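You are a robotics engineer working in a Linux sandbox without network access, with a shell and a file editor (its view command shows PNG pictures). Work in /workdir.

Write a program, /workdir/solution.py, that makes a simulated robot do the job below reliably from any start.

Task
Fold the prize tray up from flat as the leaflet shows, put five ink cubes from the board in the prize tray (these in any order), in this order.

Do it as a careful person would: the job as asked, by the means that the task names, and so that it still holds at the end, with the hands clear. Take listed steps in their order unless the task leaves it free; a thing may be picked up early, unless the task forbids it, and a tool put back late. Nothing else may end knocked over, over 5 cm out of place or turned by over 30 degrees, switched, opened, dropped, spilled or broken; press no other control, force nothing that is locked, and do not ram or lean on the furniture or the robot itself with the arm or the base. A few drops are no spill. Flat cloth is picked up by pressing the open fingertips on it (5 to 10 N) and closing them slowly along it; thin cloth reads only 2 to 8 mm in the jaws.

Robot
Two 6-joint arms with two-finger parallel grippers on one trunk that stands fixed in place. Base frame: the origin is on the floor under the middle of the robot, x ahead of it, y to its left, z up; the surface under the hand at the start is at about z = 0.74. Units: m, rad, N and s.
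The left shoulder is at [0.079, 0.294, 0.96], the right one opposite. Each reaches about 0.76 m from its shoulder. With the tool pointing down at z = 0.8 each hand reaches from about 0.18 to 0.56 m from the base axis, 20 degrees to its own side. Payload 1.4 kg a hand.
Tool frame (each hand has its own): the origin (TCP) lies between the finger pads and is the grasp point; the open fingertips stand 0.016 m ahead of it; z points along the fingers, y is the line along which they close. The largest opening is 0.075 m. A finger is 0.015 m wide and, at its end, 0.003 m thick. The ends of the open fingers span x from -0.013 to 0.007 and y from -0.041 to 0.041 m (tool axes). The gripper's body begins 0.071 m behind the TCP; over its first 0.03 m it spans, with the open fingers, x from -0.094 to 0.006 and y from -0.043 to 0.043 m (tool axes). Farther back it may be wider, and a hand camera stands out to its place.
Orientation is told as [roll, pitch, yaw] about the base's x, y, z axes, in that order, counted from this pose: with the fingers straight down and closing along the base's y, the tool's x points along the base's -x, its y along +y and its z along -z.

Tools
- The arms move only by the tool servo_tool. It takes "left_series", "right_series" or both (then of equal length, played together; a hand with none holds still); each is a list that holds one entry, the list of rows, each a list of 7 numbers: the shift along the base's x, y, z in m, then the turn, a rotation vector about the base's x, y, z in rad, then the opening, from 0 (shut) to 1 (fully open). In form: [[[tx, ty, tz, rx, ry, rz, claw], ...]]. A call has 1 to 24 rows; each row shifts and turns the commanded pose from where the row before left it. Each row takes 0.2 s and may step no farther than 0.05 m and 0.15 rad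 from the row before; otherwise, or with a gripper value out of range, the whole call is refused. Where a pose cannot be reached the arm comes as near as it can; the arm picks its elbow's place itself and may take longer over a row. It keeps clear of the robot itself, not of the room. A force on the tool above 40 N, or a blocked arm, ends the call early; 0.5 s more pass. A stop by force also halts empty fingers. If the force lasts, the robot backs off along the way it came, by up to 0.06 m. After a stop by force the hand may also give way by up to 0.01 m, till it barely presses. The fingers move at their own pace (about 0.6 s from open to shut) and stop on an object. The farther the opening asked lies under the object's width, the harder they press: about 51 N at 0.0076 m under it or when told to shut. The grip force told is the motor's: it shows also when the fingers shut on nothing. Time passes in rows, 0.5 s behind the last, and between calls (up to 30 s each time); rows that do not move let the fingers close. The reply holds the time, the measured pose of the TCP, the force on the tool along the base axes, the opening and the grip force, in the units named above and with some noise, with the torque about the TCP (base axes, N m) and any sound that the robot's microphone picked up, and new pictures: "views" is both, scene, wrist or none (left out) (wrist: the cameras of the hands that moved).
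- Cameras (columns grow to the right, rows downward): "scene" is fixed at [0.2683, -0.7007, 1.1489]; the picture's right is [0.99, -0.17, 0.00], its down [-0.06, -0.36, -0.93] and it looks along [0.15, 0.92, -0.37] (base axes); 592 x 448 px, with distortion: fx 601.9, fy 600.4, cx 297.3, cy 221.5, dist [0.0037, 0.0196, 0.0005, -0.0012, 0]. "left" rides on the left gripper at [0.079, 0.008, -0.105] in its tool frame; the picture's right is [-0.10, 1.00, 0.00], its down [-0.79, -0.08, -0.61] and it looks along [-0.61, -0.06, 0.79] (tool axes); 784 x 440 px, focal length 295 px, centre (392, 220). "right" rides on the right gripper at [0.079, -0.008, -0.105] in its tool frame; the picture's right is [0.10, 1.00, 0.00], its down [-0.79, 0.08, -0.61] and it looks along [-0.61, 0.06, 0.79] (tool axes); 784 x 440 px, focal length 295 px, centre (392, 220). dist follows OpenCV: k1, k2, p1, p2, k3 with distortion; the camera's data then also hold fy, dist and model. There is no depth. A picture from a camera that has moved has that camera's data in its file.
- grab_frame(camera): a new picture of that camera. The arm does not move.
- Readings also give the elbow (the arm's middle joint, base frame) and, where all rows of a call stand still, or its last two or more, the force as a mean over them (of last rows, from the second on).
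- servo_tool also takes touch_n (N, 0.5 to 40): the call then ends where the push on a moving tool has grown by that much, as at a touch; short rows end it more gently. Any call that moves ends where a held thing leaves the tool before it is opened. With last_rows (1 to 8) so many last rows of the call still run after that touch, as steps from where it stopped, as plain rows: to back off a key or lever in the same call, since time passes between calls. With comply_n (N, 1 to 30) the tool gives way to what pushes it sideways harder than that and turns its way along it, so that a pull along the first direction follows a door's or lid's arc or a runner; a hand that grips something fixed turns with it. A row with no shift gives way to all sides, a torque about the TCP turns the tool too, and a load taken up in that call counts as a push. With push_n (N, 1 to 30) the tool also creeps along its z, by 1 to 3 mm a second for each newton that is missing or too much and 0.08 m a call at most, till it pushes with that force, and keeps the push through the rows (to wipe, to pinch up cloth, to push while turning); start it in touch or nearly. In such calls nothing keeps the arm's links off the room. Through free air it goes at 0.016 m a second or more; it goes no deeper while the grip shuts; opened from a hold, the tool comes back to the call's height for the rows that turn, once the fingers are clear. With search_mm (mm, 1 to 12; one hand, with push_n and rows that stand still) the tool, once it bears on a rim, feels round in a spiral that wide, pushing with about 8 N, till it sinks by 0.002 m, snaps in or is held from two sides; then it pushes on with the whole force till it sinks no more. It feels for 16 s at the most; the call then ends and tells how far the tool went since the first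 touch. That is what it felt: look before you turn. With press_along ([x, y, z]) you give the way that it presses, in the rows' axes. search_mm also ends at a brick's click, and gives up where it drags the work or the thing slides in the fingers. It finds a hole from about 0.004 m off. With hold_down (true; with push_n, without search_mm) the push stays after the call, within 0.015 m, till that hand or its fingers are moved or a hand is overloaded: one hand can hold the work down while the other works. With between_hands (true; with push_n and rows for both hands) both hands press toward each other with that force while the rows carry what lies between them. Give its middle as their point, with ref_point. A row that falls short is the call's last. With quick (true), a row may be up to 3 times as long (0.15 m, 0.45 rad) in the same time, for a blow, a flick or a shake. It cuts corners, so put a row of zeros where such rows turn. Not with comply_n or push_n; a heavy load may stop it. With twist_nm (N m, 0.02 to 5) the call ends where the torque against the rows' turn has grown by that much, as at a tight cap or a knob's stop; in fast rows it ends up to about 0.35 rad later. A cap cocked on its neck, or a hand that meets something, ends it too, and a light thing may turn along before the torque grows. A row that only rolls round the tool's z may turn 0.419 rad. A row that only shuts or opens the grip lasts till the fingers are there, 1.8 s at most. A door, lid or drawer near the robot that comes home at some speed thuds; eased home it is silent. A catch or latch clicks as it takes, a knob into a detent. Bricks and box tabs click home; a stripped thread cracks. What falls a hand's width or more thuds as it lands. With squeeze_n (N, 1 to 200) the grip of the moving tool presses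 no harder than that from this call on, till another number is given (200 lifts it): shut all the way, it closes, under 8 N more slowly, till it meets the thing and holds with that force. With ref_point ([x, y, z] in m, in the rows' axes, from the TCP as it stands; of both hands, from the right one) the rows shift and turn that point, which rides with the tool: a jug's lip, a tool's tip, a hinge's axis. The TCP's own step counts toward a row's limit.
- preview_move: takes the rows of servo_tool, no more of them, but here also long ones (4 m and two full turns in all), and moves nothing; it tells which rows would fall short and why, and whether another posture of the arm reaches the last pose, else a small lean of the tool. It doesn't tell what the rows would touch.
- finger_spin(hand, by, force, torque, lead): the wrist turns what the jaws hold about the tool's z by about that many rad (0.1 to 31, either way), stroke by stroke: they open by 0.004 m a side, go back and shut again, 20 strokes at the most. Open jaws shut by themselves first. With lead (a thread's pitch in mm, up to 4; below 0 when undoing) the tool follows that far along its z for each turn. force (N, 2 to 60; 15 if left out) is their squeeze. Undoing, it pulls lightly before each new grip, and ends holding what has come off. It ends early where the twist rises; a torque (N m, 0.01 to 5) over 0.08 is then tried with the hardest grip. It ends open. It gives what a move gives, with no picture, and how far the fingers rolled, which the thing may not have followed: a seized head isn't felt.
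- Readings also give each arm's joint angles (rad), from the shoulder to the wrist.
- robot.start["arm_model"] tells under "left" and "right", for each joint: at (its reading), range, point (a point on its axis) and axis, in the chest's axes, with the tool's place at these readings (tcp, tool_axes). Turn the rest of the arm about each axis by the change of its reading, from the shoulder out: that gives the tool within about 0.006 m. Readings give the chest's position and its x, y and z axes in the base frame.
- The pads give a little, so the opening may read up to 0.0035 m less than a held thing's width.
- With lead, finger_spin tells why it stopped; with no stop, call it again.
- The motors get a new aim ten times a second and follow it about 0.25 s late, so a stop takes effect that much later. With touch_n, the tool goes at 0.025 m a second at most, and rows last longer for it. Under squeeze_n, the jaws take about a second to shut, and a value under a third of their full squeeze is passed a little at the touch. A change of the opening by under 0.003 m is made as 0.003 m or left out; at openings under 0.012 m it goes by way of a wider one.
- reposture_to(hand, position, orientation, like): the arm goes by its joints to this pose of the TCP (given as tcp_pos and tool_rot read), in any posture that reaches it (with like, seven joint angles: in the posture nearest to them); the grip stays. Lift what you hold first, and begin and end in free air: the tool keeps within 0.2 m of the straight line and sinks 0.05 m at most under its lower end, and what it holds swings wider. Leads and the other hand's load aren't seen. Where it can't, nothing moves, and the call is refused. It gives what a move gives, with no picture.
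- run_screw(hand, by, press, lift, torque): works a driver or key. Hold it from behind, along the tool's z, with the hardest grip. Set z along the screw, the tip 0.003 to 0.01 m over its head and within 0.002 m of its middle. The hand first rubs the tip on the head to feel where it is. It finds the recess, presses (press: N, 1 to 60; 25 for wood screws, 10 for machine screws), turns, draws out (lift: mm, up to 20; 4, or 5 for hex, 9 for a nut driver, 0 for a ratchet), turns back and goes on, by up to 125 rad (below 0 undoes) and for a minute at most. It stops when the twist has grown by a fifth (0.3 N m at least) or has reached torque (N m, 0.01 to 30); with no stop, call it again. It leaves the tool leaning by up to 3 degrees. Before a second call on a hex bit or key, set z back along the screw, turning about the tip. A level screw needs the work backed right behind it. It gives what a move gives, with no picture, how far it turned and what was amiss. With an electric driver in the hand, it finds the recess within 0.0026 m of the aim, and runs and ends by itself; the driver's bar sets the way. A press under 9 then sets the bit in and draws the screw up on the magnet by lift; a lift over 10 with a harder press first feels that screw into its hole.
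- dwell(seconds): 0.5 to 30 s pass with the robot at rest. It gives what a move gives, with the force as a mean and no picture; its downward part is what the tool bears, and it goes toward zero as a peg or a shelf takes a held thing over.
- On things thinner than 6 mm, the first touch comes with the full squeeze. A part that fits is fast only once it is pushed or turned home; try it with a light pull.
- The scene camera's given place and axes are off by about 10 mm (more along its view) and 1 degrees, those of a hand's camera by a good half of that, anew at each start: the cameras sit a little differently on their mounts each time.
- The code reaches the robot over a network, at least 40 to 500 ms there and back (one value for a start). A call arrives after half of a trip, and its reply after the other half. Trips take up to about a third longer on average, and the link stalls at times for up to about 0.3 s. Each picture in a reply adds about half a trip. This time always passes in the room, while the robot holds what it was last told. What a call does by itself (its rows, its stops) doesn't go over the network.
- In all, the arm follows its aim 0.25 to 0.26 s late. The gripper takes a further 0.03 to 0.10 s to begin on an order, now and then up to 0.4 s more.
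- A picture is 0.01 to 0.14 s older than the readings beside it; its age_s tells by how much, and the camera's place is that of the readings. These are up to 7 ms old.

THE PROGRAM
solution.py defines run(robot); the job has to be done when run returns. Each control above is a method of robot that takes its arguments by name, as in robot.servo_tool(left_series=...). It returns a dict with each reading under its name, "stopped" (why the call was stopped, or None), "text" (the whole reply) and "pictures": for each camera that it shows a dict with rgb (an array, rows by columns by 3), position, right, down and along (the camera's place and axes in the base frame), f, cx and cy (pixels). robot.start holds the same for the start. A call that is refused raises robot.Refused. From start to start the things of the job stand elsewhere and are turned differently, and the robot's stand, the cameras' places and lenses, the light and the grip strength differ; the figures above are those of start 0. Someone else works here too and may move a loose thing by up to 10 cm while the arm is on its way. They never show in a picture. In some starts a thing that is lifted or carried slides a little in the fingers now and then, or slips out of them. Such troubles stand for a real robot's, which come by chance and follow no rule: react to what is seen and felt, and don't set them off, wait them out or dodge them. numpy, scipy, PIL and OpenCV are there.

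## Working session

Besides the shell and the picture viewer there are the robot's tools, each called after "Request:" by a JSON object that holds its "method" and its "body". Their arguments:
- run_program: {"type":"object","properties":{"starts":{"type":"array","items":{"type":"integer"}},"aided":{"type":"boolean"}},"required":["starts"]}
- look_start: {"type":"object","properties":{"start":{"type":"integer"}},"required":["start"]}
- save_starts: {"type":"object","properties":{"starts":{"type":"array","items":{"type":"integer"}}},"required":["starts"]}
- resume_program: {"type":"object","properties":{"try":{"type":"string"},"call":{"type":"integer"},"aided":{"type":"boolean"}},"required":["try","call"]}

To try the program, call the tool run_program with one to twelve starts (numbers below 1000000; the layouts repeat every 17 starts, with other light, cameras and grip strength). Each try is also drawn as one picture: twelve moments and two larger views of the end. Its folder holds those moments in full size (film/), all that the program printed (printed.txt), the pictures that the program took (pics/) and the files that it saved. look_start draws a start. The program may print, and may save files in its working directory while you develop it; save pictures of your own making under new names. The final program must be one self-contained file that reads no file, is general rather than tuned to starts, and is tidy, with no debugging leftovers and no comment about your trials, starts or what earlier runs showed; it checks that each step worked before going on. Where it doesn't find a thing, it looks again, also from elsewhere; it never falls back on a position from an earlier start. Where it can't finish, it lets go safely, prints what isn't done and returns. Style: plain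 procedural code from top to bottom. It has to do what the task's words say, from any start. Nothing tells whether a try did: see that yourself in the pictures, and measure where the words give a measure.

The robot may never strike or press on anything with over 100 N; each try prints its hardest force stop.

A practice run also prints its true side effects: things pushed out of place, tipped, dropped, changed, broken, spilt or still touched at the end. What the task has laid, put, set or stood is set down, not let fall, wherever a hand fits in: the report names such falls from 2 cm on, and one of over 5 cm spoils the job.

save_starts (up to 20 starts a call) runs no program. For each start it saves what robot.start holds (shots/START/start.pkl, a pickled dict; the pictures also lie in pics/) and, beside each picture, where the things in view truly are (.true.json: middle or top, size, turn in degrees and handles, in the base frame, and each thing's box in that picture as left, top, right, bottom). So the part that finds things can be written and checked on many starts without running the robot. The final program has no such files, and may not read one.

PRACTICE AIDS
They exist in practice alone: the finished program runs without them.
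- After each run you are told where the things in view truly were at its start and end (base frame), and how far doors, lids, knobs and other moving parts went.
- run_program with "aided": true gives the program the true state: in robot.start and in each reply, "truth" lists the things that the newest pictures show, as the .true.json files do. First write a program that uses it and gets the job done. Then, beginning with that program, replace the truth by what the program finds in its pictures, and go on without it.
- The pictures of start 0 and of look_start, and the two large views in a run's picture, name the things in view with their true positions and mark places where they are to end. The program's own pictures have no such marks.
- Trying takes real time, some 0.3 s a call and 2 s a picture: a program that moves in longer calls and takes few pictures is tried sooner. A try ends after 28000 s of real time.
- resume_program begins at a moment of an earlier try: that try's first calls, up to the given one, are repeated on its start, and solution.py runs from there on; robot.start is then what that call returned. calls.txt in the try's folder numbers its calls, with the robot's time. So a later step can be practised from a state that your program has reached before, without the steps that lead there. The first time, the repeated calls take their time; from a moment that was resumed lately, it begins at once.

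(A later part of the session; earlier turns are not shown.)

Request:
{"method": "run_program", "body": {"starts": [0,3,7,11,14,16], "aided": true}}

```text
start 0: the program ran to its end; ended at 1607 s after 878 calls; force stops 2, the hardest at 43 N; side effects: none; picture: runs/055_start0/film.png
truly, at the start (base frame, m): prize tray middle [0.366, 0.193, 0.741], turned -110.0 degrees; ink cube middle [0.405, -0.149, 0.76], turned -88.0 degrees; prize tray inside top [0.369, 0.191, 0.742], turned -110.0 degrees; ink cube middle [0.405, -0.071, 0.76], turned -94.0 degrees; ink cube middle [0.325, -0.071, 0.76], turned -87.0 degrees; ink cube middle [0.325, -0.149, 0.76], turned -95.0 degrees; ink cube middle [0.485, -0.11, 0.76], turned -86.0 degrees; prize tray front wall middle [0.285, 0.222, 0.741], turned to 0.0 degrees (shut 90.0, open 0.0); board middle [0.405, -0.11, 0.745], turned -90.0 degrees; prize tray back wall middle [0.446, 0.164, 0.741], turned to 0.0 degrees (shut 90.0, open 0.0); prize tray right outer wall middle [0.326, 0.082, 0.741], turned to 0.0 degrees (shut 90.0, open 0.0); prize tray right front ear middle [0.246, 0.107, 0.741], turned to 0.0 degrees (shut 90.0, open 0.0); prize tray right wall top middle [0.318, 0.059, 0.741], turned to 0.0 degrees (shut 90.0, open 0.0); prize tray left outer wall middle [0.405, 0.304, 0.741], turned to 0.0 degrees (shut 90.0, open 0.0); prize tray right back ear middle [0.404, 0.05, 0.741], turned to 0.0 degrees (shut 90.0, open 0.0); prize tray left front ear middle [0.327, 0.335, 0.741], turned to 0.0 degrees (shut 90.0, open 0.0)
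truly, at the end (base frame, m): prize tray middle [0.39, 0.035, 0.741], turned 90.0 degrees; ink cube middle [0.405, -0.173, 0.76], turned -88.0 degrees; prize tray inside top [0.386, 0.035, 0.742], turned 90.0 degrees; ink cube middle [0.406, -0.099, 0.76], turned -94.0 degrees; ink cube middle [0.328, -0.096, 0.76], turned -89.0 degrees; ink cube middle [0.327, -0.172, 0.76], turned -97.0 degrees; ink cube middle [0.483, -0.134, 0.76], turned -85.0 degrees; prize tray right back ear middle [0.353, 0.135, 0.763], turned to 75.7 degrees (shut 90.0, open 0.0); prize tray right outer wall middle [0.391, 0.151, 0.748], turned to 19.8 degrees (shut 90.0, open 0.0); prize tray right front ear middle [0.428, 0.133, 0.763], turned to 79.2 degrees (shut 90.0, open 0.0); prize tray back wall middle [0.325, 0.035, 0.763], turned to 86.8 degrees (shut 90.0, open 0.0); prize tray right inner wall middle [0.391, 0.165, 0.78], turned to 35.8 degrees (shut 90.0, open 0.0); prize tray right wall top middle [0.391, 0.173, 0.758], turned to 57.6 degrees (shut 90.0, open 0.0); prize tray front wall middle [0.455, 0.034, 0.763], turned to 86.7 degrees (shut 90.0, open 0.0); prize tray left inner wall middle [0.389, -0.056, 0.764], turned to 92.0 degrees (shut 90.0, open 0.0); prize tray left back ear middle [0.352, -0.059, 0.763], turned to 89.5 degrees (shut 90.0, open 0.0)
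truly, parts that move: prize tray front wall turns from 90 (shut) to 0 (open) degrees: 0 at the start, 0 to 138.7 on the way, 86.7 at the end; prize tray back wall turns from 90 (shut) to 0 (open) degrees: 0 at the start, 0 to 144.8 on the way, 86.8 at the end; prize tray right outer wall turns from 90 (shut) to 0 (open) degrees: 0 at the start, -1.7 to 67.7 on the way, 19.8 at the end; prize tray right front ear turns from 90 (shut) to 0 (open) degrees: 0 at the start, -2.6 to 155 on the way, 79.2 at the end; prize tray right wall top turns from 90 (shut) to 0 (open) degrees: 0 at the start, -0.9 to 109.8 on the way, 57.6 at the end; prize tray left outer wall turns from 90 (shut) to 0 (open) degrees: 0 at the start, -0.2 to 91.6 on the way, 89.4 at the end; prize tray right back ear turns from 90 (shut) to 0 (open) degrees: 0 at the start, -14.4 to 147.9 on the way, 75.7 at the end; prize tray left front ear turns from 90 (shut) to 0 (open) degrees: 0 at the start, -2.6 to 152.2 on the way, 89.5 at the end

start 3: the program ran to its end; ended at 823 s after 408 calls; force stops 7, the hardest at 40 N; side effects: none; picture: runs/055_start3/film.png
truly, at the start (base frame, m): prize tray middle [0.371, 0.154, 0.741], turned 85.0 degrees; ink cube middle [0.402, -0.154, 0.76], turned 73.0 degrees; prize tray inside top [0.367, 0.154, 0.742], turned 85.0 degrees; ink cube middle [0.308, -0.213, 0.76], turned 74.0 degrees; ink cube middle [0.324, -0.137, 0.76], turned 80.0 degrees; ink cube middle [0.238, -0.158, 0.76], turned 82.0 degrees; ink cube middle [0.386, -0.23, 0.76], turned 81.0 degrees; prize tray left back ear middle [0.276, 0.041, 0.741], turned to 0.0 degrees (shut 90.0, open 0.0); board middle [0.316, -0.175, 0.745], turned 78.0 degrees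; prize tray left outer wall middle [0.36, 0.036, 0.741], turned to 0.0 degrees (shut 90.0, open 0.0); prize tray left wall top middle [0.358, 0.012, 0.741], turned to 0.0 degrees (shut 90.0, open 0.0); prize tray left inner wall middle [0.356, -0.012, 0.741], turned to 0.0 degrees (shut 90.0, open 0.0); prize tray back wall middle [0.286, 0.162, 0.741], turned to 0.0 degrees (shut 90.0, open 0.0); leaf-stamped t-shirt middle [0.398, -0.406, 0.77], its own corners (two of the hem, then the upper outer ends) [[0.417, -0.358, 0.742], [0.412, -0.423, 0.741], [0.415, -0.49, 0.741], [0.359, -0.344, 0.741]], the middle of its top edge [0.387, -0.459, 0.767], 21% lying open; prize tray left front ear middle [0.443, 0.026, 0.741], turned to 0.0 degrees (shut 90.0, open 0.0); prize tray front wall middle [0.456, 0.146, 0.741], turned to 0.0 degrees (shut 90.0, open 0.0)
truly, at the end (base frame, m): prize tray middle [0.357, 0.099, 0.741], turned 82.0 degrees; ink cube middle [0.402, -0.154, 0.76], turned 73.0 degrees; prize tray inside top [0.353, 0.099, 0.742], turned 82.0 degrees; ink cube middle [0.308, -0.213, 0.76], turned 74.0 degrees; ink cube middle [0.324, -0.137, 0.76], turned 80.0 degrees; ink cube middle [0.238, -0.158, 0.76], turned 82.0 degrees; ink cube middle [0.386, -0.23, 0.76], turned 81.0 degrees; prize tray right front ear middle [0.41, 0.181, 0.767], turned to 98.2 degrees (shut 90.0, open 0.0); prize tray right back ear middle [0.328, 0.197, 0.768], turned to 89.9 degrees (shut 90.0, open 0.0); prize tray right inner wall middle [0.373, 0.212, 0.747], turned to 47.5 degrees (shut 90.0, open 0.0); prize tray right outer wall middle [0.373, 0.215, 0.744], turned to 7.9 degrees (shut 90.0, open 0.0); prize tray right wall top middle [0.376, 0.235, 0.749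], turned to 132.9 degrees (shut 90.0, open 0.0); prize tray front wall middle [0.424, 0.089, 0.763], turned to 77.7 degrees (shut 90.0, open 0.0); prize tray back wall middle [0.288, 0.108, 0.762], turned to 75.4 degrees (shut 90.0, open 0.0); leaf-stamped t-shirt middle [0.398, -0.406, 0.77], its own corners (two of the hem, then the upper outer ends) [[0.417, -0.358, 0.742], [0.412, -0.423, 0.741], [0.415, -0.49, 0.741], [0.359, -0.344, 0.741]], the middle of its top edge [0.387, -0.459, 0.767], 21% lying open; prize tray left outer wall middle [0.34, -0.018, 0.741], turned to -0.0 degrees (shut 90.0, open 0.0)
truly, parts that move: prize tray left back ear turns from 90 (shut) to 0 (open) degrees: 0 at the start, -0.3 to 0.4 on the way, -0.3 at the end; prize tray left outer wall turns from 90 (shut) to 0 (open) degrees: 0 at the start, 0 to 1.2 on the way, -0 at the end; prize tray left wall top turns from 90 (shut) to 0 (open) degrees: 0 at the start, -0.1 to 0 on the way, -0 at the end; prize tray left inner wall turns from 90 (shut) to 0 (open) degrees: 0 at the start, 0 to 0 on the way, 0 at the end; prize tray back wall turns from 90 (shut) to 0 (open) degrees: 0 at the start, 0 to 137.1 on the way, 75.4 at the end; prize tray left front ear turns from 90 (shut) to 0 (open) degrees: 0 at the start, -13.7 to 0.7 on the way, 0.4 at the end; prize tray front wall turns from 90 (shut) to 0 (open) degrees: 0 at the start, 0 to 144.5 on the way, 77.7 at the end; prize tray right outer wall turns from 90 (shut) to 0 (open) degrees: 0 at the start, -0.4 to 72.8 on the way, 7.9 at the end

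start 7: the program ran to its end; ended at 919 s after 434 calls; force stops 6, the hardest at 42 N; side effects: none; picture: runs/055_start7/film.png
truly, at the start (base frame, m): prize tray middle [0.531, 0.178, 0.741], turned -90.0 degrees; ink cube middle [0.51, -0.1, 0.76], turned -91.0 degrees; prize tray inside top [0.535, 0.178, 0.742], turned -90.0 degrees; ink cube middle [0.514, -0.023, 0.76], turned -97.0 degrees; ink cube middle [0.43, -0.097, 0.76], turned -98.0 degrees; ink cube middle [0.434, -0.019, 0.76], turned -90.0 degrees; ink cube middle [0.592, -0.065, 0.76], turned -89.0 degrees; board middle [0.512, -0.061, 0.745], turned -93.0 degrees; prize tray right front ear middle [0.447, 0.057, 0.741], turned to 0.0 degrees (shut 90.0, open 0.0); prize tray front wall middle [0.445, 0.178, 0.741], turned to 0.0 degrees (shut 90.0, open 0.0); prize tray right inner wall middle [0.531, 0.012, 0.741], turned to -0.0 degrees (shut 90.0, open 0.0); prize tray right wall top middle [0.531, 0.036, 0.741], turned to -0.0 degrees (shut 90.0, open 0.0); prize tray right outer wall middle [0.531, 0.06, 0.741], turned to -0.0 degrees (shut 90.0, open 0.0); prize tray left front ear middle [0.447, 0.299, 0.741], turned to 0.0 degrees (shut 90.0, open 0.0); leaf-stamped t-shirt middle [0.548, -0.306, 0.77], its own corners (two of the hem, then the upper outer ends) [[0.567, -0.257, 0.742], [0.562, -0.323, 0.741], [0.565, -0.39, 0.741], [0.509, -0.243, 0.741]], the middle of its top edge [0.537, -0.359, 0.767], 21% lying open; prize tray left outer wall middle [0.531, 0.296, 0.741], turned to 0.0 degrees (shut 90.0, open 0.0)
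truly, at the end (base frame, m): prize tray middle [0.389, 0.144, 0.741], turned -92.0 degrees; ink cube middle [0.518, -0.12, 0.76], turned -78.0 degrees; prize tray inside top [0.393, 0.144, 0.742], turned -92.0 degrees; ink cube middle [0.507, -0.046, 0.76], turned -84.0 degrees; ink cube middle [0.439, -0.132, 0.76], turned -86.0 degrees; ink cube middle [0.428, -0.058, 0.76], turned -78.0 degrees; ink cube middle [0.59, -0.071, 0.76], turned -75.0 degrees; prize tray left inner wall middle [0.394, 0.269, 0.783], turned to 52.3 degrees (shut 90.0, open 0.0); prize tray left wall top middle [0.394, 0.28, 0.762], turned to 45.1 degrees (shut 90.0, open 0.0); prize tray left front ear middle [0.352, 0.246, 0.766], turned to 76.4 degrees (shut 90.0, open 0.0); prize tray left back ear middle [0.432, 0.24, 0.766], turned to 81.6 degrees (shut 90.0, open 0.0); prize tray left outer wall middle [0.393, 0.26, 0.751], turned to 25.7 degrees (shut 90.0, open 0.0); prize tray back wall middle [0.456, 0.141, 0.763], turned to 80.8 degrees (shut 90.0, open 0.0); prize tray front wall middle [0.321, 0.147, 0.763], turned to 78.6 degrees (shut 90.0, open 0.0); prize tray right outer wall middle [0.384, 0.026, 0.741], turned to -0.0 degrees (shut 90.0, open 0.0); prize tray right back ear middle [0.451, 0.02, 0.761], turned to 0.4 degrees (shut 90.0, open 0.0)
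truly, parts that move: prize tray right front ear turns from 90 (shut) to 0 (open) degrees: 0 at the start, -3.9 to 0.6 on the way, -0.7 at the end; prize tray front wall turns from 90 (shut) to 0 (open) degrees: 0 at the start, 0 to 139.7 on the way, 78.6 at the end; prize tray right inner wall turns from 90 (shut) to 0 (open) degrees: -0 at the start, -0.1 to -0 on the way, -0.1 at the end; prize tray right wall top turns from 90 (shut) to 0 (open) degrees: -0 at the start, -0.1 to -0 on the way, -0 at the end; prize tray right outer wall turns from 90 (shut) to 0 (open) degrees: -0 at the start, -2.3 to 1.5 on the way, -0 at the end; prize tray left front ear turns from 90 (shut) to 0 (open) degrees: 0 at the start, -3.9 to 150.4 on the way, 76.4 at the end; prize tray left outer wall turns from 90 (shut) to 0 (open) degrees: 0 at the start, -0.4 to 93.3 on the way, 25.7 at the end; prize tray left wall top turns from 90 (shut) to 0 (open) degrees: 0 at the start, -0.1 to 62.5 on the way, 45.1 at the end

start 11: the program ran to its end; ended at 806 s after 422 calls; force stops 3, the hardest at 40 N; side effects: none; picture: runs/055_start11/film.png
truly, at the start (base frame, m): prize tray middle [0.392, 0.31, 0.741], turned 60.0 degrees; ink cube middle [0.38, 0.046, 0.76], turned -103.0 degrees; prize tray inside top [0.389, 0.312, 0.742], turned 60.0 degrees; ink cube middle [0.368, -0.031, 0.76], turned -97.0 degrees; ink cube middle [0.289, -0.018, 0.76], turned -104.0 degrees; ink cube middle [0.453, -0.005, 0.76], turned -95.0 degrees; ink cube middle [0.301, 0.059, 0.76], turned -96.0 degrees; prize tray left outer wall middle [0.333, 0.208, 0.741], turned to 0.0 degrees (shut 90.0, open 0.0); prize tray left back ear middle [0.259, 0.248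, 0.741], turned to 0.0 degrees (shut 90.0, open 0.0); prize tray back wall middle [0.319, 0.353, 0.741], turned to 0.0 degrees (shut 90.0, open 0.0); prize tray left wall top middle [0.32, 0.187, 0.741], turned to 0.0 degrees (shut 90.0, open 0.0); prize tray left inner wall middle [0.308, 0.166, 0.741], turned to 0.0 degrees (shut 90.0, open 0.0); prize tray left front ear middle [0.404, 0.163, 0.741], turned to 0.0 degrees (shut 90.0, open 0.0); prize tray front wall middle [0.466, 0.266, 0.741], turned to 0.0 degrees (shut 90.0, open 0.0); folded yellow t-shirt middle [0.4, -0.565, 0.771], turned -89.0 degrees; leaf-stamped t-shirt middle [0.448, -0.256, 0.77], its own corners (two of the hem, then the upper outer ends) [[0.467, -0.208, 0.742], [0.462, -0.273, 0.741], [0.465, -0.34, 0.741], [0.409, -0.194, 0.741]], the middle of its top edge [0.437, -0.309, 0.767], 21% lying open
truly, at the end (base frame, m): prize tray middle [0.366, 0.31, 0.741], turned 90.0 degrees; ink cube middle [0.38, 0.046, 0.76], turned -103.0 degrees; prize tray inside top [0.362, 0.31, 0.742], turned 90.0 degrees; ink cube middle [0.368, -0.031, 0.76], turned -97.0 degrees; ink cube middle [0.289, -0.018, 0.76], turned -104.0 degrees; ink cube middle [0.453, -0.005, 0.76], turned -95.0 degrees; ink cube middle [0.301, 0.059, 0.76], turned -96.0 degrees; prize tray right inner wall middle [0.364, 0.476, 0.741], turned to -0.1 degrees (shut 90.0, open 0.0); prize tray right wall top middle [0.365, 0.452, 0.741], turned to -0.2 degrees (shut 90.0, open 0.0); prize tray right back ear middle [0.296, 0.431, 0.761], turned to -0.8 degrees (shut 90.0, open 0.0); prize tray right outer wall middle [0.365, 0.428, 0.741], turned to 0.2 degrees (shut 90.0, open 0.0); prize tray right front ear middle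 [0.437, 0.432, 0.76], turned to 0.3 degrees (shut 90.0, open 0.0); prize tray back wall middle [0.297, 0.31, 0.763], turned to 76.7 degrees (shut 90.0, open 0.0); prize tray front wall middle [0.438, 0.311, 0.761], turned to 64.8 degrees (shut 90.0, open 0.0); folded yellow t-shirt middle [0.4, -0.565, 0.771], turned -89.0 degrees; leaf-stamped t-shirt middle [0.448, -0.256, 0.77], its own corners (two of the hem, then the upper outer ends) [[0.467, -0.208, 0.742], [0.462, -0.273, 0.741], [0.465, -0.34, 0.741], [0.409, -0.194, 0.741]], the middle of its top edge [0.437, -0.309, 0.767], 21% lying open
truly, parts that move: prize tray left outer wall turns from 90 (shut) to 0 (open) degrees: 0 at the start, 0 to 0.4 on the way, 0.3 at the end; prize tray left back ear turns from 90 (shut) to 0 (open) degrees: 0 at the start, -4.4 to 0.6 on the way, -0.8 at the end; prize tray back wall turns from 90 (shut) to 0 (open) degrees: 0 at the start, 0 to 139.9 on the way, 76.7 at the end; prize tray left wall top turns from 90 (shut) to 0 (open) degrees: 0 at the start, -0.1 to 0 on the way, -0.1 at the end; prize tray left inner wall turns from 90 (shut) to 0 (open) degrees: 0 at the start, 0 to 0 on the way, -0 at the end; prize tray left front ear turns from 90 (shut) to 0 (open) degrees: 0 at the start, -6.9 to 0.5 on the way, 0.3 at the end; prize tray front wall turns from 90 (shut) to 0 (open) degrees: 0 at the start, 0 to 142 on the way, 64.8 at the end; prize tray right outer wall turns from 90 (shut) to 0 (open) degrees: 0 at the start, 0 to 0.3 on the way, 0.2 at the end

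start 14: the program ran to its end; ended at 263 s after 124 calls; force stops 1, the hardest at 40 N; side effects: none; picture: runs/055_start14/film.png
truly, at the start (base frame, m): prize tray middle [0.51, 0.075, 0.741], turned -82.0 degrees; ink cube middle [0.506, -0.315, 0.76], turned 86.0 degrees; prize tray inside top [0.513, 0.075, 0.742], turned -82.0 degrees; ink cube middle [0.586, -0.315, 0.76], turned 93.0 degrees; ink cube middle [0.506, -0.237, 0.76], turned 92.0 degrees; ink cube middle [0.586, -0.237, 0.76], turned 85.0 degrees; ink cube middle [0.426, -0.276, 0.76], turned 94.0 degrees; prize tray front wall middle [0.425, 0.063, 0.741], turned to 0.0 degrees (shut 90.0, open 0.0); prize tray right front ear middle [0.443, -0.057, 0.741], turned to 0.0 degrees (shut 90.0, open 0.0); prize tray left front ear middle [0.409, 0.183, 0.741], turned to 0.0 degrees (shut 90.0, open 0.0); prize tray right outer wall middle [0.526, -0.042, 0.741], turned to 0.0 degrees (shut 90.0, open 0.0); prize tray right wall top middle [0.529, -0.066, 0.741], turned to 0.0 degrees (shut 90.0, open 0.0); folded yellow t-shirt middle [0.5, -0.765, 0.771], turned -89.0 degrees; prize tray right inner wall middle [0.533, -0.09, 0.741], turned to 0.0 degrees (shut 90.0, open 0.0); prize tray left outer wall middle [0.493, 0.192, 0.741], turned to 0.0 degrees (shut 90.0, open 0.0); folded yellow t-shirt middle [0.51, -0.761, 0.75], turned -91.0 degrees
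truly, at the end (base frame, m): prize tray middle [0.412, 0.084, 0.741], turned -81.0 degrees; ink cube middle [0.506, -0.315, 0.76], turned 86.0 degrees; prize tray inside top [0.416, 0.085, 0.742], turned -81.0 degrees; ink cube middle [0.586, -0.315, 0.76], turned 93.0 degrees; ink cube middle [0.506, -0.237, 0.76], turned 92.0 degrees; ink cube middle [0.586, -0.237, 0.76], turned 85.0 degrees; ink cube middle [0.426, -0.276, 0.76], turned 94.0 degrees; prize tray back wall middle [0.479, 0.095, 0.763], turned to 79.8 degrees (shut 90.0, open 0.0); prize tray right back ear middle [0.498, -0.025, 0.761], turned to -0.2 degrees (shut 90.0, open 0.0); prize tray right outer wall middle [0.431, -0.032, 0.741], turned to 0.0 degrees (shut 90.0, open 0.0); prize tray right wall top middle [0.435, -0.056, 0.741], turned to -0.0 degrees (shut 90.0, open 0.0); prize tray front wall middle [0.328, 0.07, 0.741], turned to 0.9 degrees (shut 90.0, open 0.0); prize tray right inner wall middle [0.439, -0.08, 0.741], turned to -0.0 degrees (shut 90.0, open 0.0); prize tray right front ear middle [0.349, -0.049, 0.741], turned to 0.2 degrees (shut 90.0, open 0.0); prize tray left back ear middle [0.459, 0.214, 0.761], turned to -0.2 degrees (shut 90.0, open 0.0); prize tray left outer wall middle [0.393, 0.2, 0.741], turned to 0.3 degrees (shut 90.0, open 0.0)
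truly, parts that move: prize tray front wall turns from 90 (shut) to 0 (open) degrees: 0 at the start, 0 to 0.9 on the way, 0.9 at the end; prize tray right front ear turns from 90 (shut) to 0 (open) degrees: 0 at the start, 0 to 0.2 on the way, 0.2 at the end; prize tray left front ear turns from 90 (shut) to 0 (open) degrees: 0 at the start, 0 to 0.5 on the way, 0.5 at the end; prize tray right outer wall turns from 90 (shut) to 0 (open) degrees: 0 at the start, 0 to 0.3 on the way, 0 at the end; prize tray right wall top turns from 90 (shut) to 0 (open) degrees: 0 at the start, -0.1 to 0 on the way, -0 at the end; prize tray right inner wall turns from 90 (shut) to 0 (open) degrees: 0 at the start, 0 to 0 on the way, -0 at the end; prize tray left outer wall turns from 90 (shut) to 0 (open) degrees: 0 at the start, 0 to 0.7 on the way, 0.3 at the end; prize tray left wall top turns from 90 (shut) to 0 (open) degrees: 0 at the start, 0 to 0 on the way, -0 at the end

start 16: the program ran to its end; ended at 1133 s after 583 calls; force stops 1, the hardest at 40 N; side effects: none; picture: runs/055_start16/film.png
truly, at the start (base frame, m): prize tray middle [0.427, 0.168, 0.741], turned -28.0 degrees; ink cube middle [0.418, -0.197, 0.76], turned -97.0 degrees; prize tray inside top [0.428, 0.171, 0.742], turned -28.0 degrees; ink cube middle [0.43, -0.12, 0.76], turned -103.0 degrees; ink cube middle [0.503, -0.171, 0.76], turned -95.0 degrees; ink cube middle [0.339, -0.185, 0.76], turned -104.0 degrees; ink cube middle [0.351, -0.108, 0.76], turned -96.0 degrees; prize tray left front ear middle [0.28, 0.151, 0.741], turned to 0.0 degrees (shut 90.0, open 0.0); prize tray front wall middle [0.386, 0.092, 0.741], turned to 0.0 degrees (shut 90.0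, open 0.0); prize tray left outer wall middle [0.322, 0.223, 0.741], turned to 0.0 degrees (shut 90.0, open 0.0); prize tray left wall top middle [0.301, 0.235, 0.741], turned to 0.0 degrees (shut 90.0, open 0.0); prize tray left inner wall middle [0.28, 0.246, 0.741], turned to 0.0 degrees (shut 90.0, open 0.0); board middle [0.424, -0.159, 0.745], turned -99.0 degrees; prize tray left back ear middle [0.359, 0.299, 0.741], turned to 0.0 degrees (shut 90.0, open 0.0); prize tray back wall middle [0.467, 0.243, 0.741], turned to -0.0 degrees (shut 90.0, open 0.0); prize tray right front ear middle [0.494, 0.037, 0.741], turned to 0.0 degrees (shut 90.0, open 0.0)
truly, at the end (base frame, m): prize tray middle [0.387, 0.11, 0.741], turned 89.0 degrees; ink cube middle [0.419, -0.199, 0.76], turned -96.0 degrees; prize tray inside top [0.383, 0.11, 0.742], turned 89.0 degrees; ink cube middle [0.429, -0.121, 0.76], turned -102.0 degrees; ink cube middle [0.503, -0.171, 0.76], turned -93.0 degrees; ink cube middle [0.339, -0.187, 0.76], turned -103.0 degrees; ink cube middle [0.35, -0.11, 0.76], turned -95.0 degrees; prize tray right wall top middle [0.388, 0.204, 0.785], turned to 88.3 degrees (shut 90.0, open 0.0); prize tray right inner wall middle [0.388, 0.201, 0.764], turned to 90.7 degrees (shut 90.0, open 0.0); prize tray right outer wall middle [0.388, 0.206, 0.763], turned to 89.3 degrees (shut 90.0, open 0.0); prize tray front wall middle [0.45, 0.109, 0.763], turned to 89.2 degrees (shut 90.0, open 0.0); prize tray back wall middle [0.323, 0.111, 0.763], turned to 89.2 degrees (shut 90.0, open 0.0); prize tray left wall top middle [0.385, 0.016, 0.785], turned to 90.2 degrees (shut 90.0, open 0.0); prize tray left inner wall middle [0.385, 0.019, 0.763],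 turned to 88.9 degrees (shut 90.0, open 0.0); prize tray left outer wall middle [0.385, 0.014, 0.763], turned to 89.3 degrees (shut 90.0, open 0.0); prize tray left back ear middle [0.349, 0.017, 0.762], turned to 89.5 degrees (shut 90.0, open 0.0)
truly, parts that move: prize tray left front ear turns from 90 (shut) to 0 (open) degrees: 0 at the start, -12.7 to 148.2 on the way, 89.5 at the end; prize tray front wall turns from 90 (shut) to 0 (open) degrees: 0 at the start, 0 to 145.1 on the way, 89.2 at the end; prize tray left outer wall turns from 90 (shut) to 0 (open) degrees: 0 at the start, -0.2 to 91.7 on the way, 89.3 at the end; prize tray left wall top turns from 90 (shut) to 0 (open) degrees: 0 at the start, -0.6 to 91.8 on the way, 90.2 at the end; prize tray left inner wall turns from 90 (shut) to 0 (open) degrees: 0 at the start, -0.1 to 115 on the way, 88.9 at the end; prize tray left back ear turns from 90 (shut) to 0 (open) degrees: 0 at the start, -8.8 to 146.1 on the way, 89.5 at the end; prize tray back wall turns from 90 (shut) to 0 (open) degrees: -0 at the start, -0 to 143.9 on the way, 89.2 at the end; prize tray right front ear turns from 90 (shut) to 0 (open) degrees: 0 at the start, -12.7 to 148 on the way, 89.5 at the end
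```

```bash
cd /workdir; for s in 11 14; do echo "## $s"; tail -14 runs/055_start$s/out.txt | cut -c1-200; done; grep -h LIFT runs/055_*/out.txt | sed -E 's/^[0-9]+ LIFT //; s/ l at [^w]*w/ ->w/; s/\| [0-9,-]+//' | grep -E "rest -?[0-3]\." | sort -s -k1,1 | cut -c1-110
```

```text
## 11
415 == 366,305,90 bw:77 fw:82 
420 hold 42 r at 16,-26,7 e 18,8,10 F 1,-0,1 w0.0 STOP stopped in row 7 (right hand): the arm was blocked; the commanded pose | 366,311,90 bw:77 fw:50 
CRASH Traceback (most recent call last):
  File "solution.py", line 1162, in run
    fold_tray(L, R, tray)
    ~~~~~~~~~^^^^^^^^^^^^
  File "solution.py", line 1099, in fold_tray
    fold_end(left, right, tray, end)
    ~~~~~~~~^^^^^^^^^^^^^^^^^^^^^^^^
  File "solution.py", line 1091, in fold_end
    if DEV.get('once'): raise ValueError('not latched')  # DEV
                        ^^^^^^^^^^^^^^^^^^^^^^^^^^^^^^^
ValueError: not latched

## 14
    ~~~~~~~~~^^^^^^^^^^^^
  File "solution.py", line 1096, in fold_tray
    raise_long_walls(left, tray)
    ~~~~~~~~~~~~~~~~^^^^^^^^^^^^
  File "solution.py", line 1037, in raise_long_walls
    settle(hand, tray, end)
    ~~~~~~^^^^^^^^^^^^^^^^^
  File "solution.py", line 762, in settle
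    carry(hand, tray, goal, turn)
    ~~~~~^^^^^^^^^^^^^^^^^^^^^^^^
  File "solution.py", line 735, in carry
    raise ValueError('no long wall of the tray is within reach')
ValueError: no long wall of the tray is within reach

v0 rest 0.2 wall x1 w66.9 g13 rolled 36 ->w49.4   fw:77 
v0 rest 0.3 wall x1 w65.4 g14 rolled 36 ->w47.1   fw:77 
v0 rest 0.2 wall x1 w65.0 g12 rolled 36 ->w47.9   fw:77 
v0 rest 0.7 wall x1 w66.5 g11 rolled 36 ->w49.0   fw:76 
v0 rest 0.2 wall x1 w65.4 g12 rolled 36 ->w49.0   fw:76 
v0 rest 0.1 wall x1 w67.6 g13 rolled 36 ->w50.5   fw:76 
v0 rest 0.3 wall x1 w66.9 g8 rolled 36 ->w48.3   fw:76 
v0 rest 2.3 end x0 w66.9 g6 rolled 36 ->w47.9   bw:(92) fw:(88) lbe:90 lfe:90 liw:91 low:89 lwt:88 rbe:88 rfe:
v0 rest 0.1 wall x-1 w65.0 g14 rolled 36 ->w47.3   
v0 rest 0.2 wall x-1 w66.6 g12 rolled 36 ->w49.3   
v0 rest 0.1 wall x-1 w66.9 g9 rolled 36 ->w48.7   
v0 rest 0.5 wall x-1 w66.9 g9 rolled 36 ->w48.7   bw:5 
v0 rest 0.1 wall x1 w66.1 g14 rolled 36 ->w48.2   bw:79 
v0 rest 0.1 wall x-0 w65.7 g4 rolled 36 ->w49.3   
v0 rest 0.1 wall x-1 w66.6 g5 rolled 36 ->w47.4   
v0 rest 0.2 wall x1 w65.7 g12 rolled 36 ->w49.2 STOP stopped in row 6 (left hand): the force on the tool passe
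v0 rest 0.3 wall x-1 w66.5 g15 rolled 36 ->w49.5   bw:80 
v1 rest 0.0 wall x-1 w47.5 g11 rolled 36 ->w34.2   fw:6 
v1 rest 0.0 wall x1 w47.1 g11 rolled 36 ->w33.4   fw:77 
v1 rest 0.1 wall x1 w48.3 g11 rolled 36 ->w35.0   fw:77 
v1 rest 0.2 wall x1 w47.1 g12 rolled 36 ->w32.7   fw:77 
v1 rest 0.1 wall x1 w48.6 g12 rolled 36 ->w34.6   fw:76 
v1 rest 0.8 wall x1 w47.9 g7 rolled 36 ->w35.3   fw:76 
v1 rest 0.1 wall x1 w52.1 g12 rolled 36 ->w38.0   fw:76 
v1 rest 0.0 wall x1 w39.5 g0 rolled 36 ->w29.6   fw:76 
v1 rest -0.1 end x-0 w47.5 g7 rolled 36 ->w36.1 STOP stopped in row 6 (left hand): the held thing left the too
v1 rest 0.0 wall x-1 w48.4 g11 rolled 36 ->w35.8   
v1 rest 0.0 wall x-1 w48.2 g11 rolled 36 ->w35.0   
v1 rest 0.0 wall x-1 w49.6 g14 rolled 36 ->w35.6   
v1 rest 0.0 wall x-1 w48.4 g11 rolled 36 ->w35.3   
v1 rest 0.2 wall x-1 w48.7 g10 rolled 36 ->w35.3   
v1 rest 0.1 wall x1 w40.6 g0 rolled 36 ->w30.5   bw:78 
v1 rest 0.0 wall x1 w46.4 g12 rolled 36 ->w31.9   bw:4 
v1 rest 0.0 wall x-0 w49.6 g11 rolled 36 ->w35.7   
v1 rest 0.1 wall x-0 w48.7 g14 rolled 36 ->w35.7   
v1 rest 0.3 wall x1 w40.0 g10 rolled 36 ->w27.0   fw:81 
v1 rest 0.6 end x0 w54.6 g14 rolled 36 ->w40.6   bw:(88) fw:(87) lbe:90 lfe:90 liw:89 low:89 lwt:90 rbe:102 rf
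v1 rest 0.0 wall x-1 w49.8 g10 rolled 36 ->w37.8   
v1 rest 0.1 wall x1 w39.3 g0 rolled 36 ->w29.1   bw:78 
v1 rest -0.0 end x0 w46.2 g13 rolled 36 ->w33.6   bw:80 fw:78 rbe:103 rfe:93 
v1 rest 0.0 wall x-1 w45.7 g12 rolled 36 ->w33.3   bw:80 
v2 rest 0.1 wall x1 w63.8 g9 rolled 36 ->w45.2   fw:77 
v2 rest 0.1 wall x1 w61.6 g4 rolled 36 ->w45.6   fw:77 
v2 rest 0.1 wall x1 w62.7 g3 rolled 36 ->w47.1   fw:77 
v2 rest 0.1 wall x1 w59.7 g10 rolled 36 ->w42.9   fw:76 
v2 rest 0.1 wall x1 w61.6 g12 rolled 36 ->w44.5   fw:76 
v2 rest 0.0 wall x1 w64.2 g9 rolled 36 ->w46.0   fw:76 
v2 rest 0.6 wall x1 w67.3 g11 rolled 36 ->w48.6   bw:20 fw:76 
v2 rest 0.3 wall x-1 w65.8 g12 rolled 36 ->w47.9   
v2 rest 0.2 wall x-1 w65.0 g14 rolled 36 ->w47.9   
v2 rest 0.0 wall x-1 w64.1 g14 rolled 36 ->w47.0   
v2 rest 0.0 wall x-1 w62.2 g14 rolled 36 ->w45.1   
v2 rest 0.0 wall x-1 w64.4 g15 rolled 36 ->w47.3   
v2 rest 0.4 wall x1 w63.8 g4 rolled 36 ->w46.8   bw:79 
v2 rest 0.6 wall x1 w61.6 g15 rolled 36 ->w49.0   bw:78 fw:19 
v2 rest 0.0 wall x-0 w65.4 g10 rolled 36 ->w46.8   
v2 rest 2.0 wall x-0 w66.0 g7 rolled 36 ->w52.1   fw:27 
v2 rest 0.3 wall x1 w62.9 g3 rolled 36 ->w45.9   bw:12 fw:81 
v2 rest -0.2 end x0 w63.5 g5 rolled 36 ->w45.3   bw:83 fw:81 lbe:138 lfe:100 liw:5 
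v2 rest 0.5 wall x-1 w65.4 g5 rolled 36 ->w47.7   bw:7 
v2 rest 0.5 wall x1 w62.7 g14 rolled 36 ->w46.5   bw:78 fw:8 
v2 rest 3.6 end x0 w66.0 g4 rolled 36 ->w48.6 STOP stopped in row 7 (left hand): the held thing left the tool;
v2 rest 0.8 wall x1 w58.7 g8 rolled 36 ->w45.5   bw:12 
v2 rest 0.5 wall x-1 w65.3 g14 rolled 36 ->w48.8   bw:80 fw:10 
v2 rest -0.1 end x-0 w61.5 g12 rolled 36 ->w46.0 STOP stopped in row 7 (left hand): the held thing left the to
v3 rest 0.9 wall x1 w41.0 g4 rolled 36 ->w31.2   fw:77 
v3 rest 0.1 wall x1 w40.7 g0 rolled 36 ->w30.0   fw:77 
v3 rest 0.0 wall x1 w39.1 g0 rolled 36 ->w28.9   fw:77 
v3 rest 0.1 wall x1 w42.6 g10 rolled 36 ->w30.0   fw:77 
v3 rest 0.0 wall x1 w38.8 g0 rolled 36 ->w28.5   fw:76 
v3 rest 0.2 wall x1 w39.5 g0 rolled 36 ->w29.3   fw:76 
v3 rest 0.1 wall x1 w40.3 g0 rolled 36 ->w27.7   fw:76 
v3 rest 1.4 end x0 w46.4 g6 rolled 36 ->w35.3   bw:(88) fw:(87) lbe:90 lfe:90 liw:91 low:89 lwt:88 rbe:83 rfe:
v3 rest 0.1 wall x-1 w41.2 g7 rolled 36 ->w29.4   
v3 rest 0.0 wall x-1 w38.9 g0 rolled 36 ->w28.3   
v3 rest 0.0 wall x-1 w46.5 g6 rolled 36 ->w34.2   
v3 rest 0.0 wall x-1 w40.9 g6 rolled 36 ->w29.7 STOP stopped in row 3 (left hand): the held thing left the too
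v3 rest 0.2 wall x1 w39.2 g0 rolled 36 ->w29.4   bw:79 
v3 rest 0.0 wall x-0 w45.9 g9 rolled 36 ->w32.5   
v3 rest 0.1 wall x-1 w40.5 g0 rolled 36 ->w30.3   
v3 rest 0.3 wall x-1 w38.7 g0 rolled 36 ->w28.5   
v3 rest 0.5 wall x1 w39.9 g0 rolled 36 ->w29.7   bw:78 
v3 rest 0.4 wall x-1 w40.0 g0 rolled 36 ->w29.7   bw:80 
v3 rest 3.9 end x-0 w42.5 g11 rolled 36 ->w37.7   bw:77 fw:83 lbe:89 lfe:94 liw:40 lwt:5 
```

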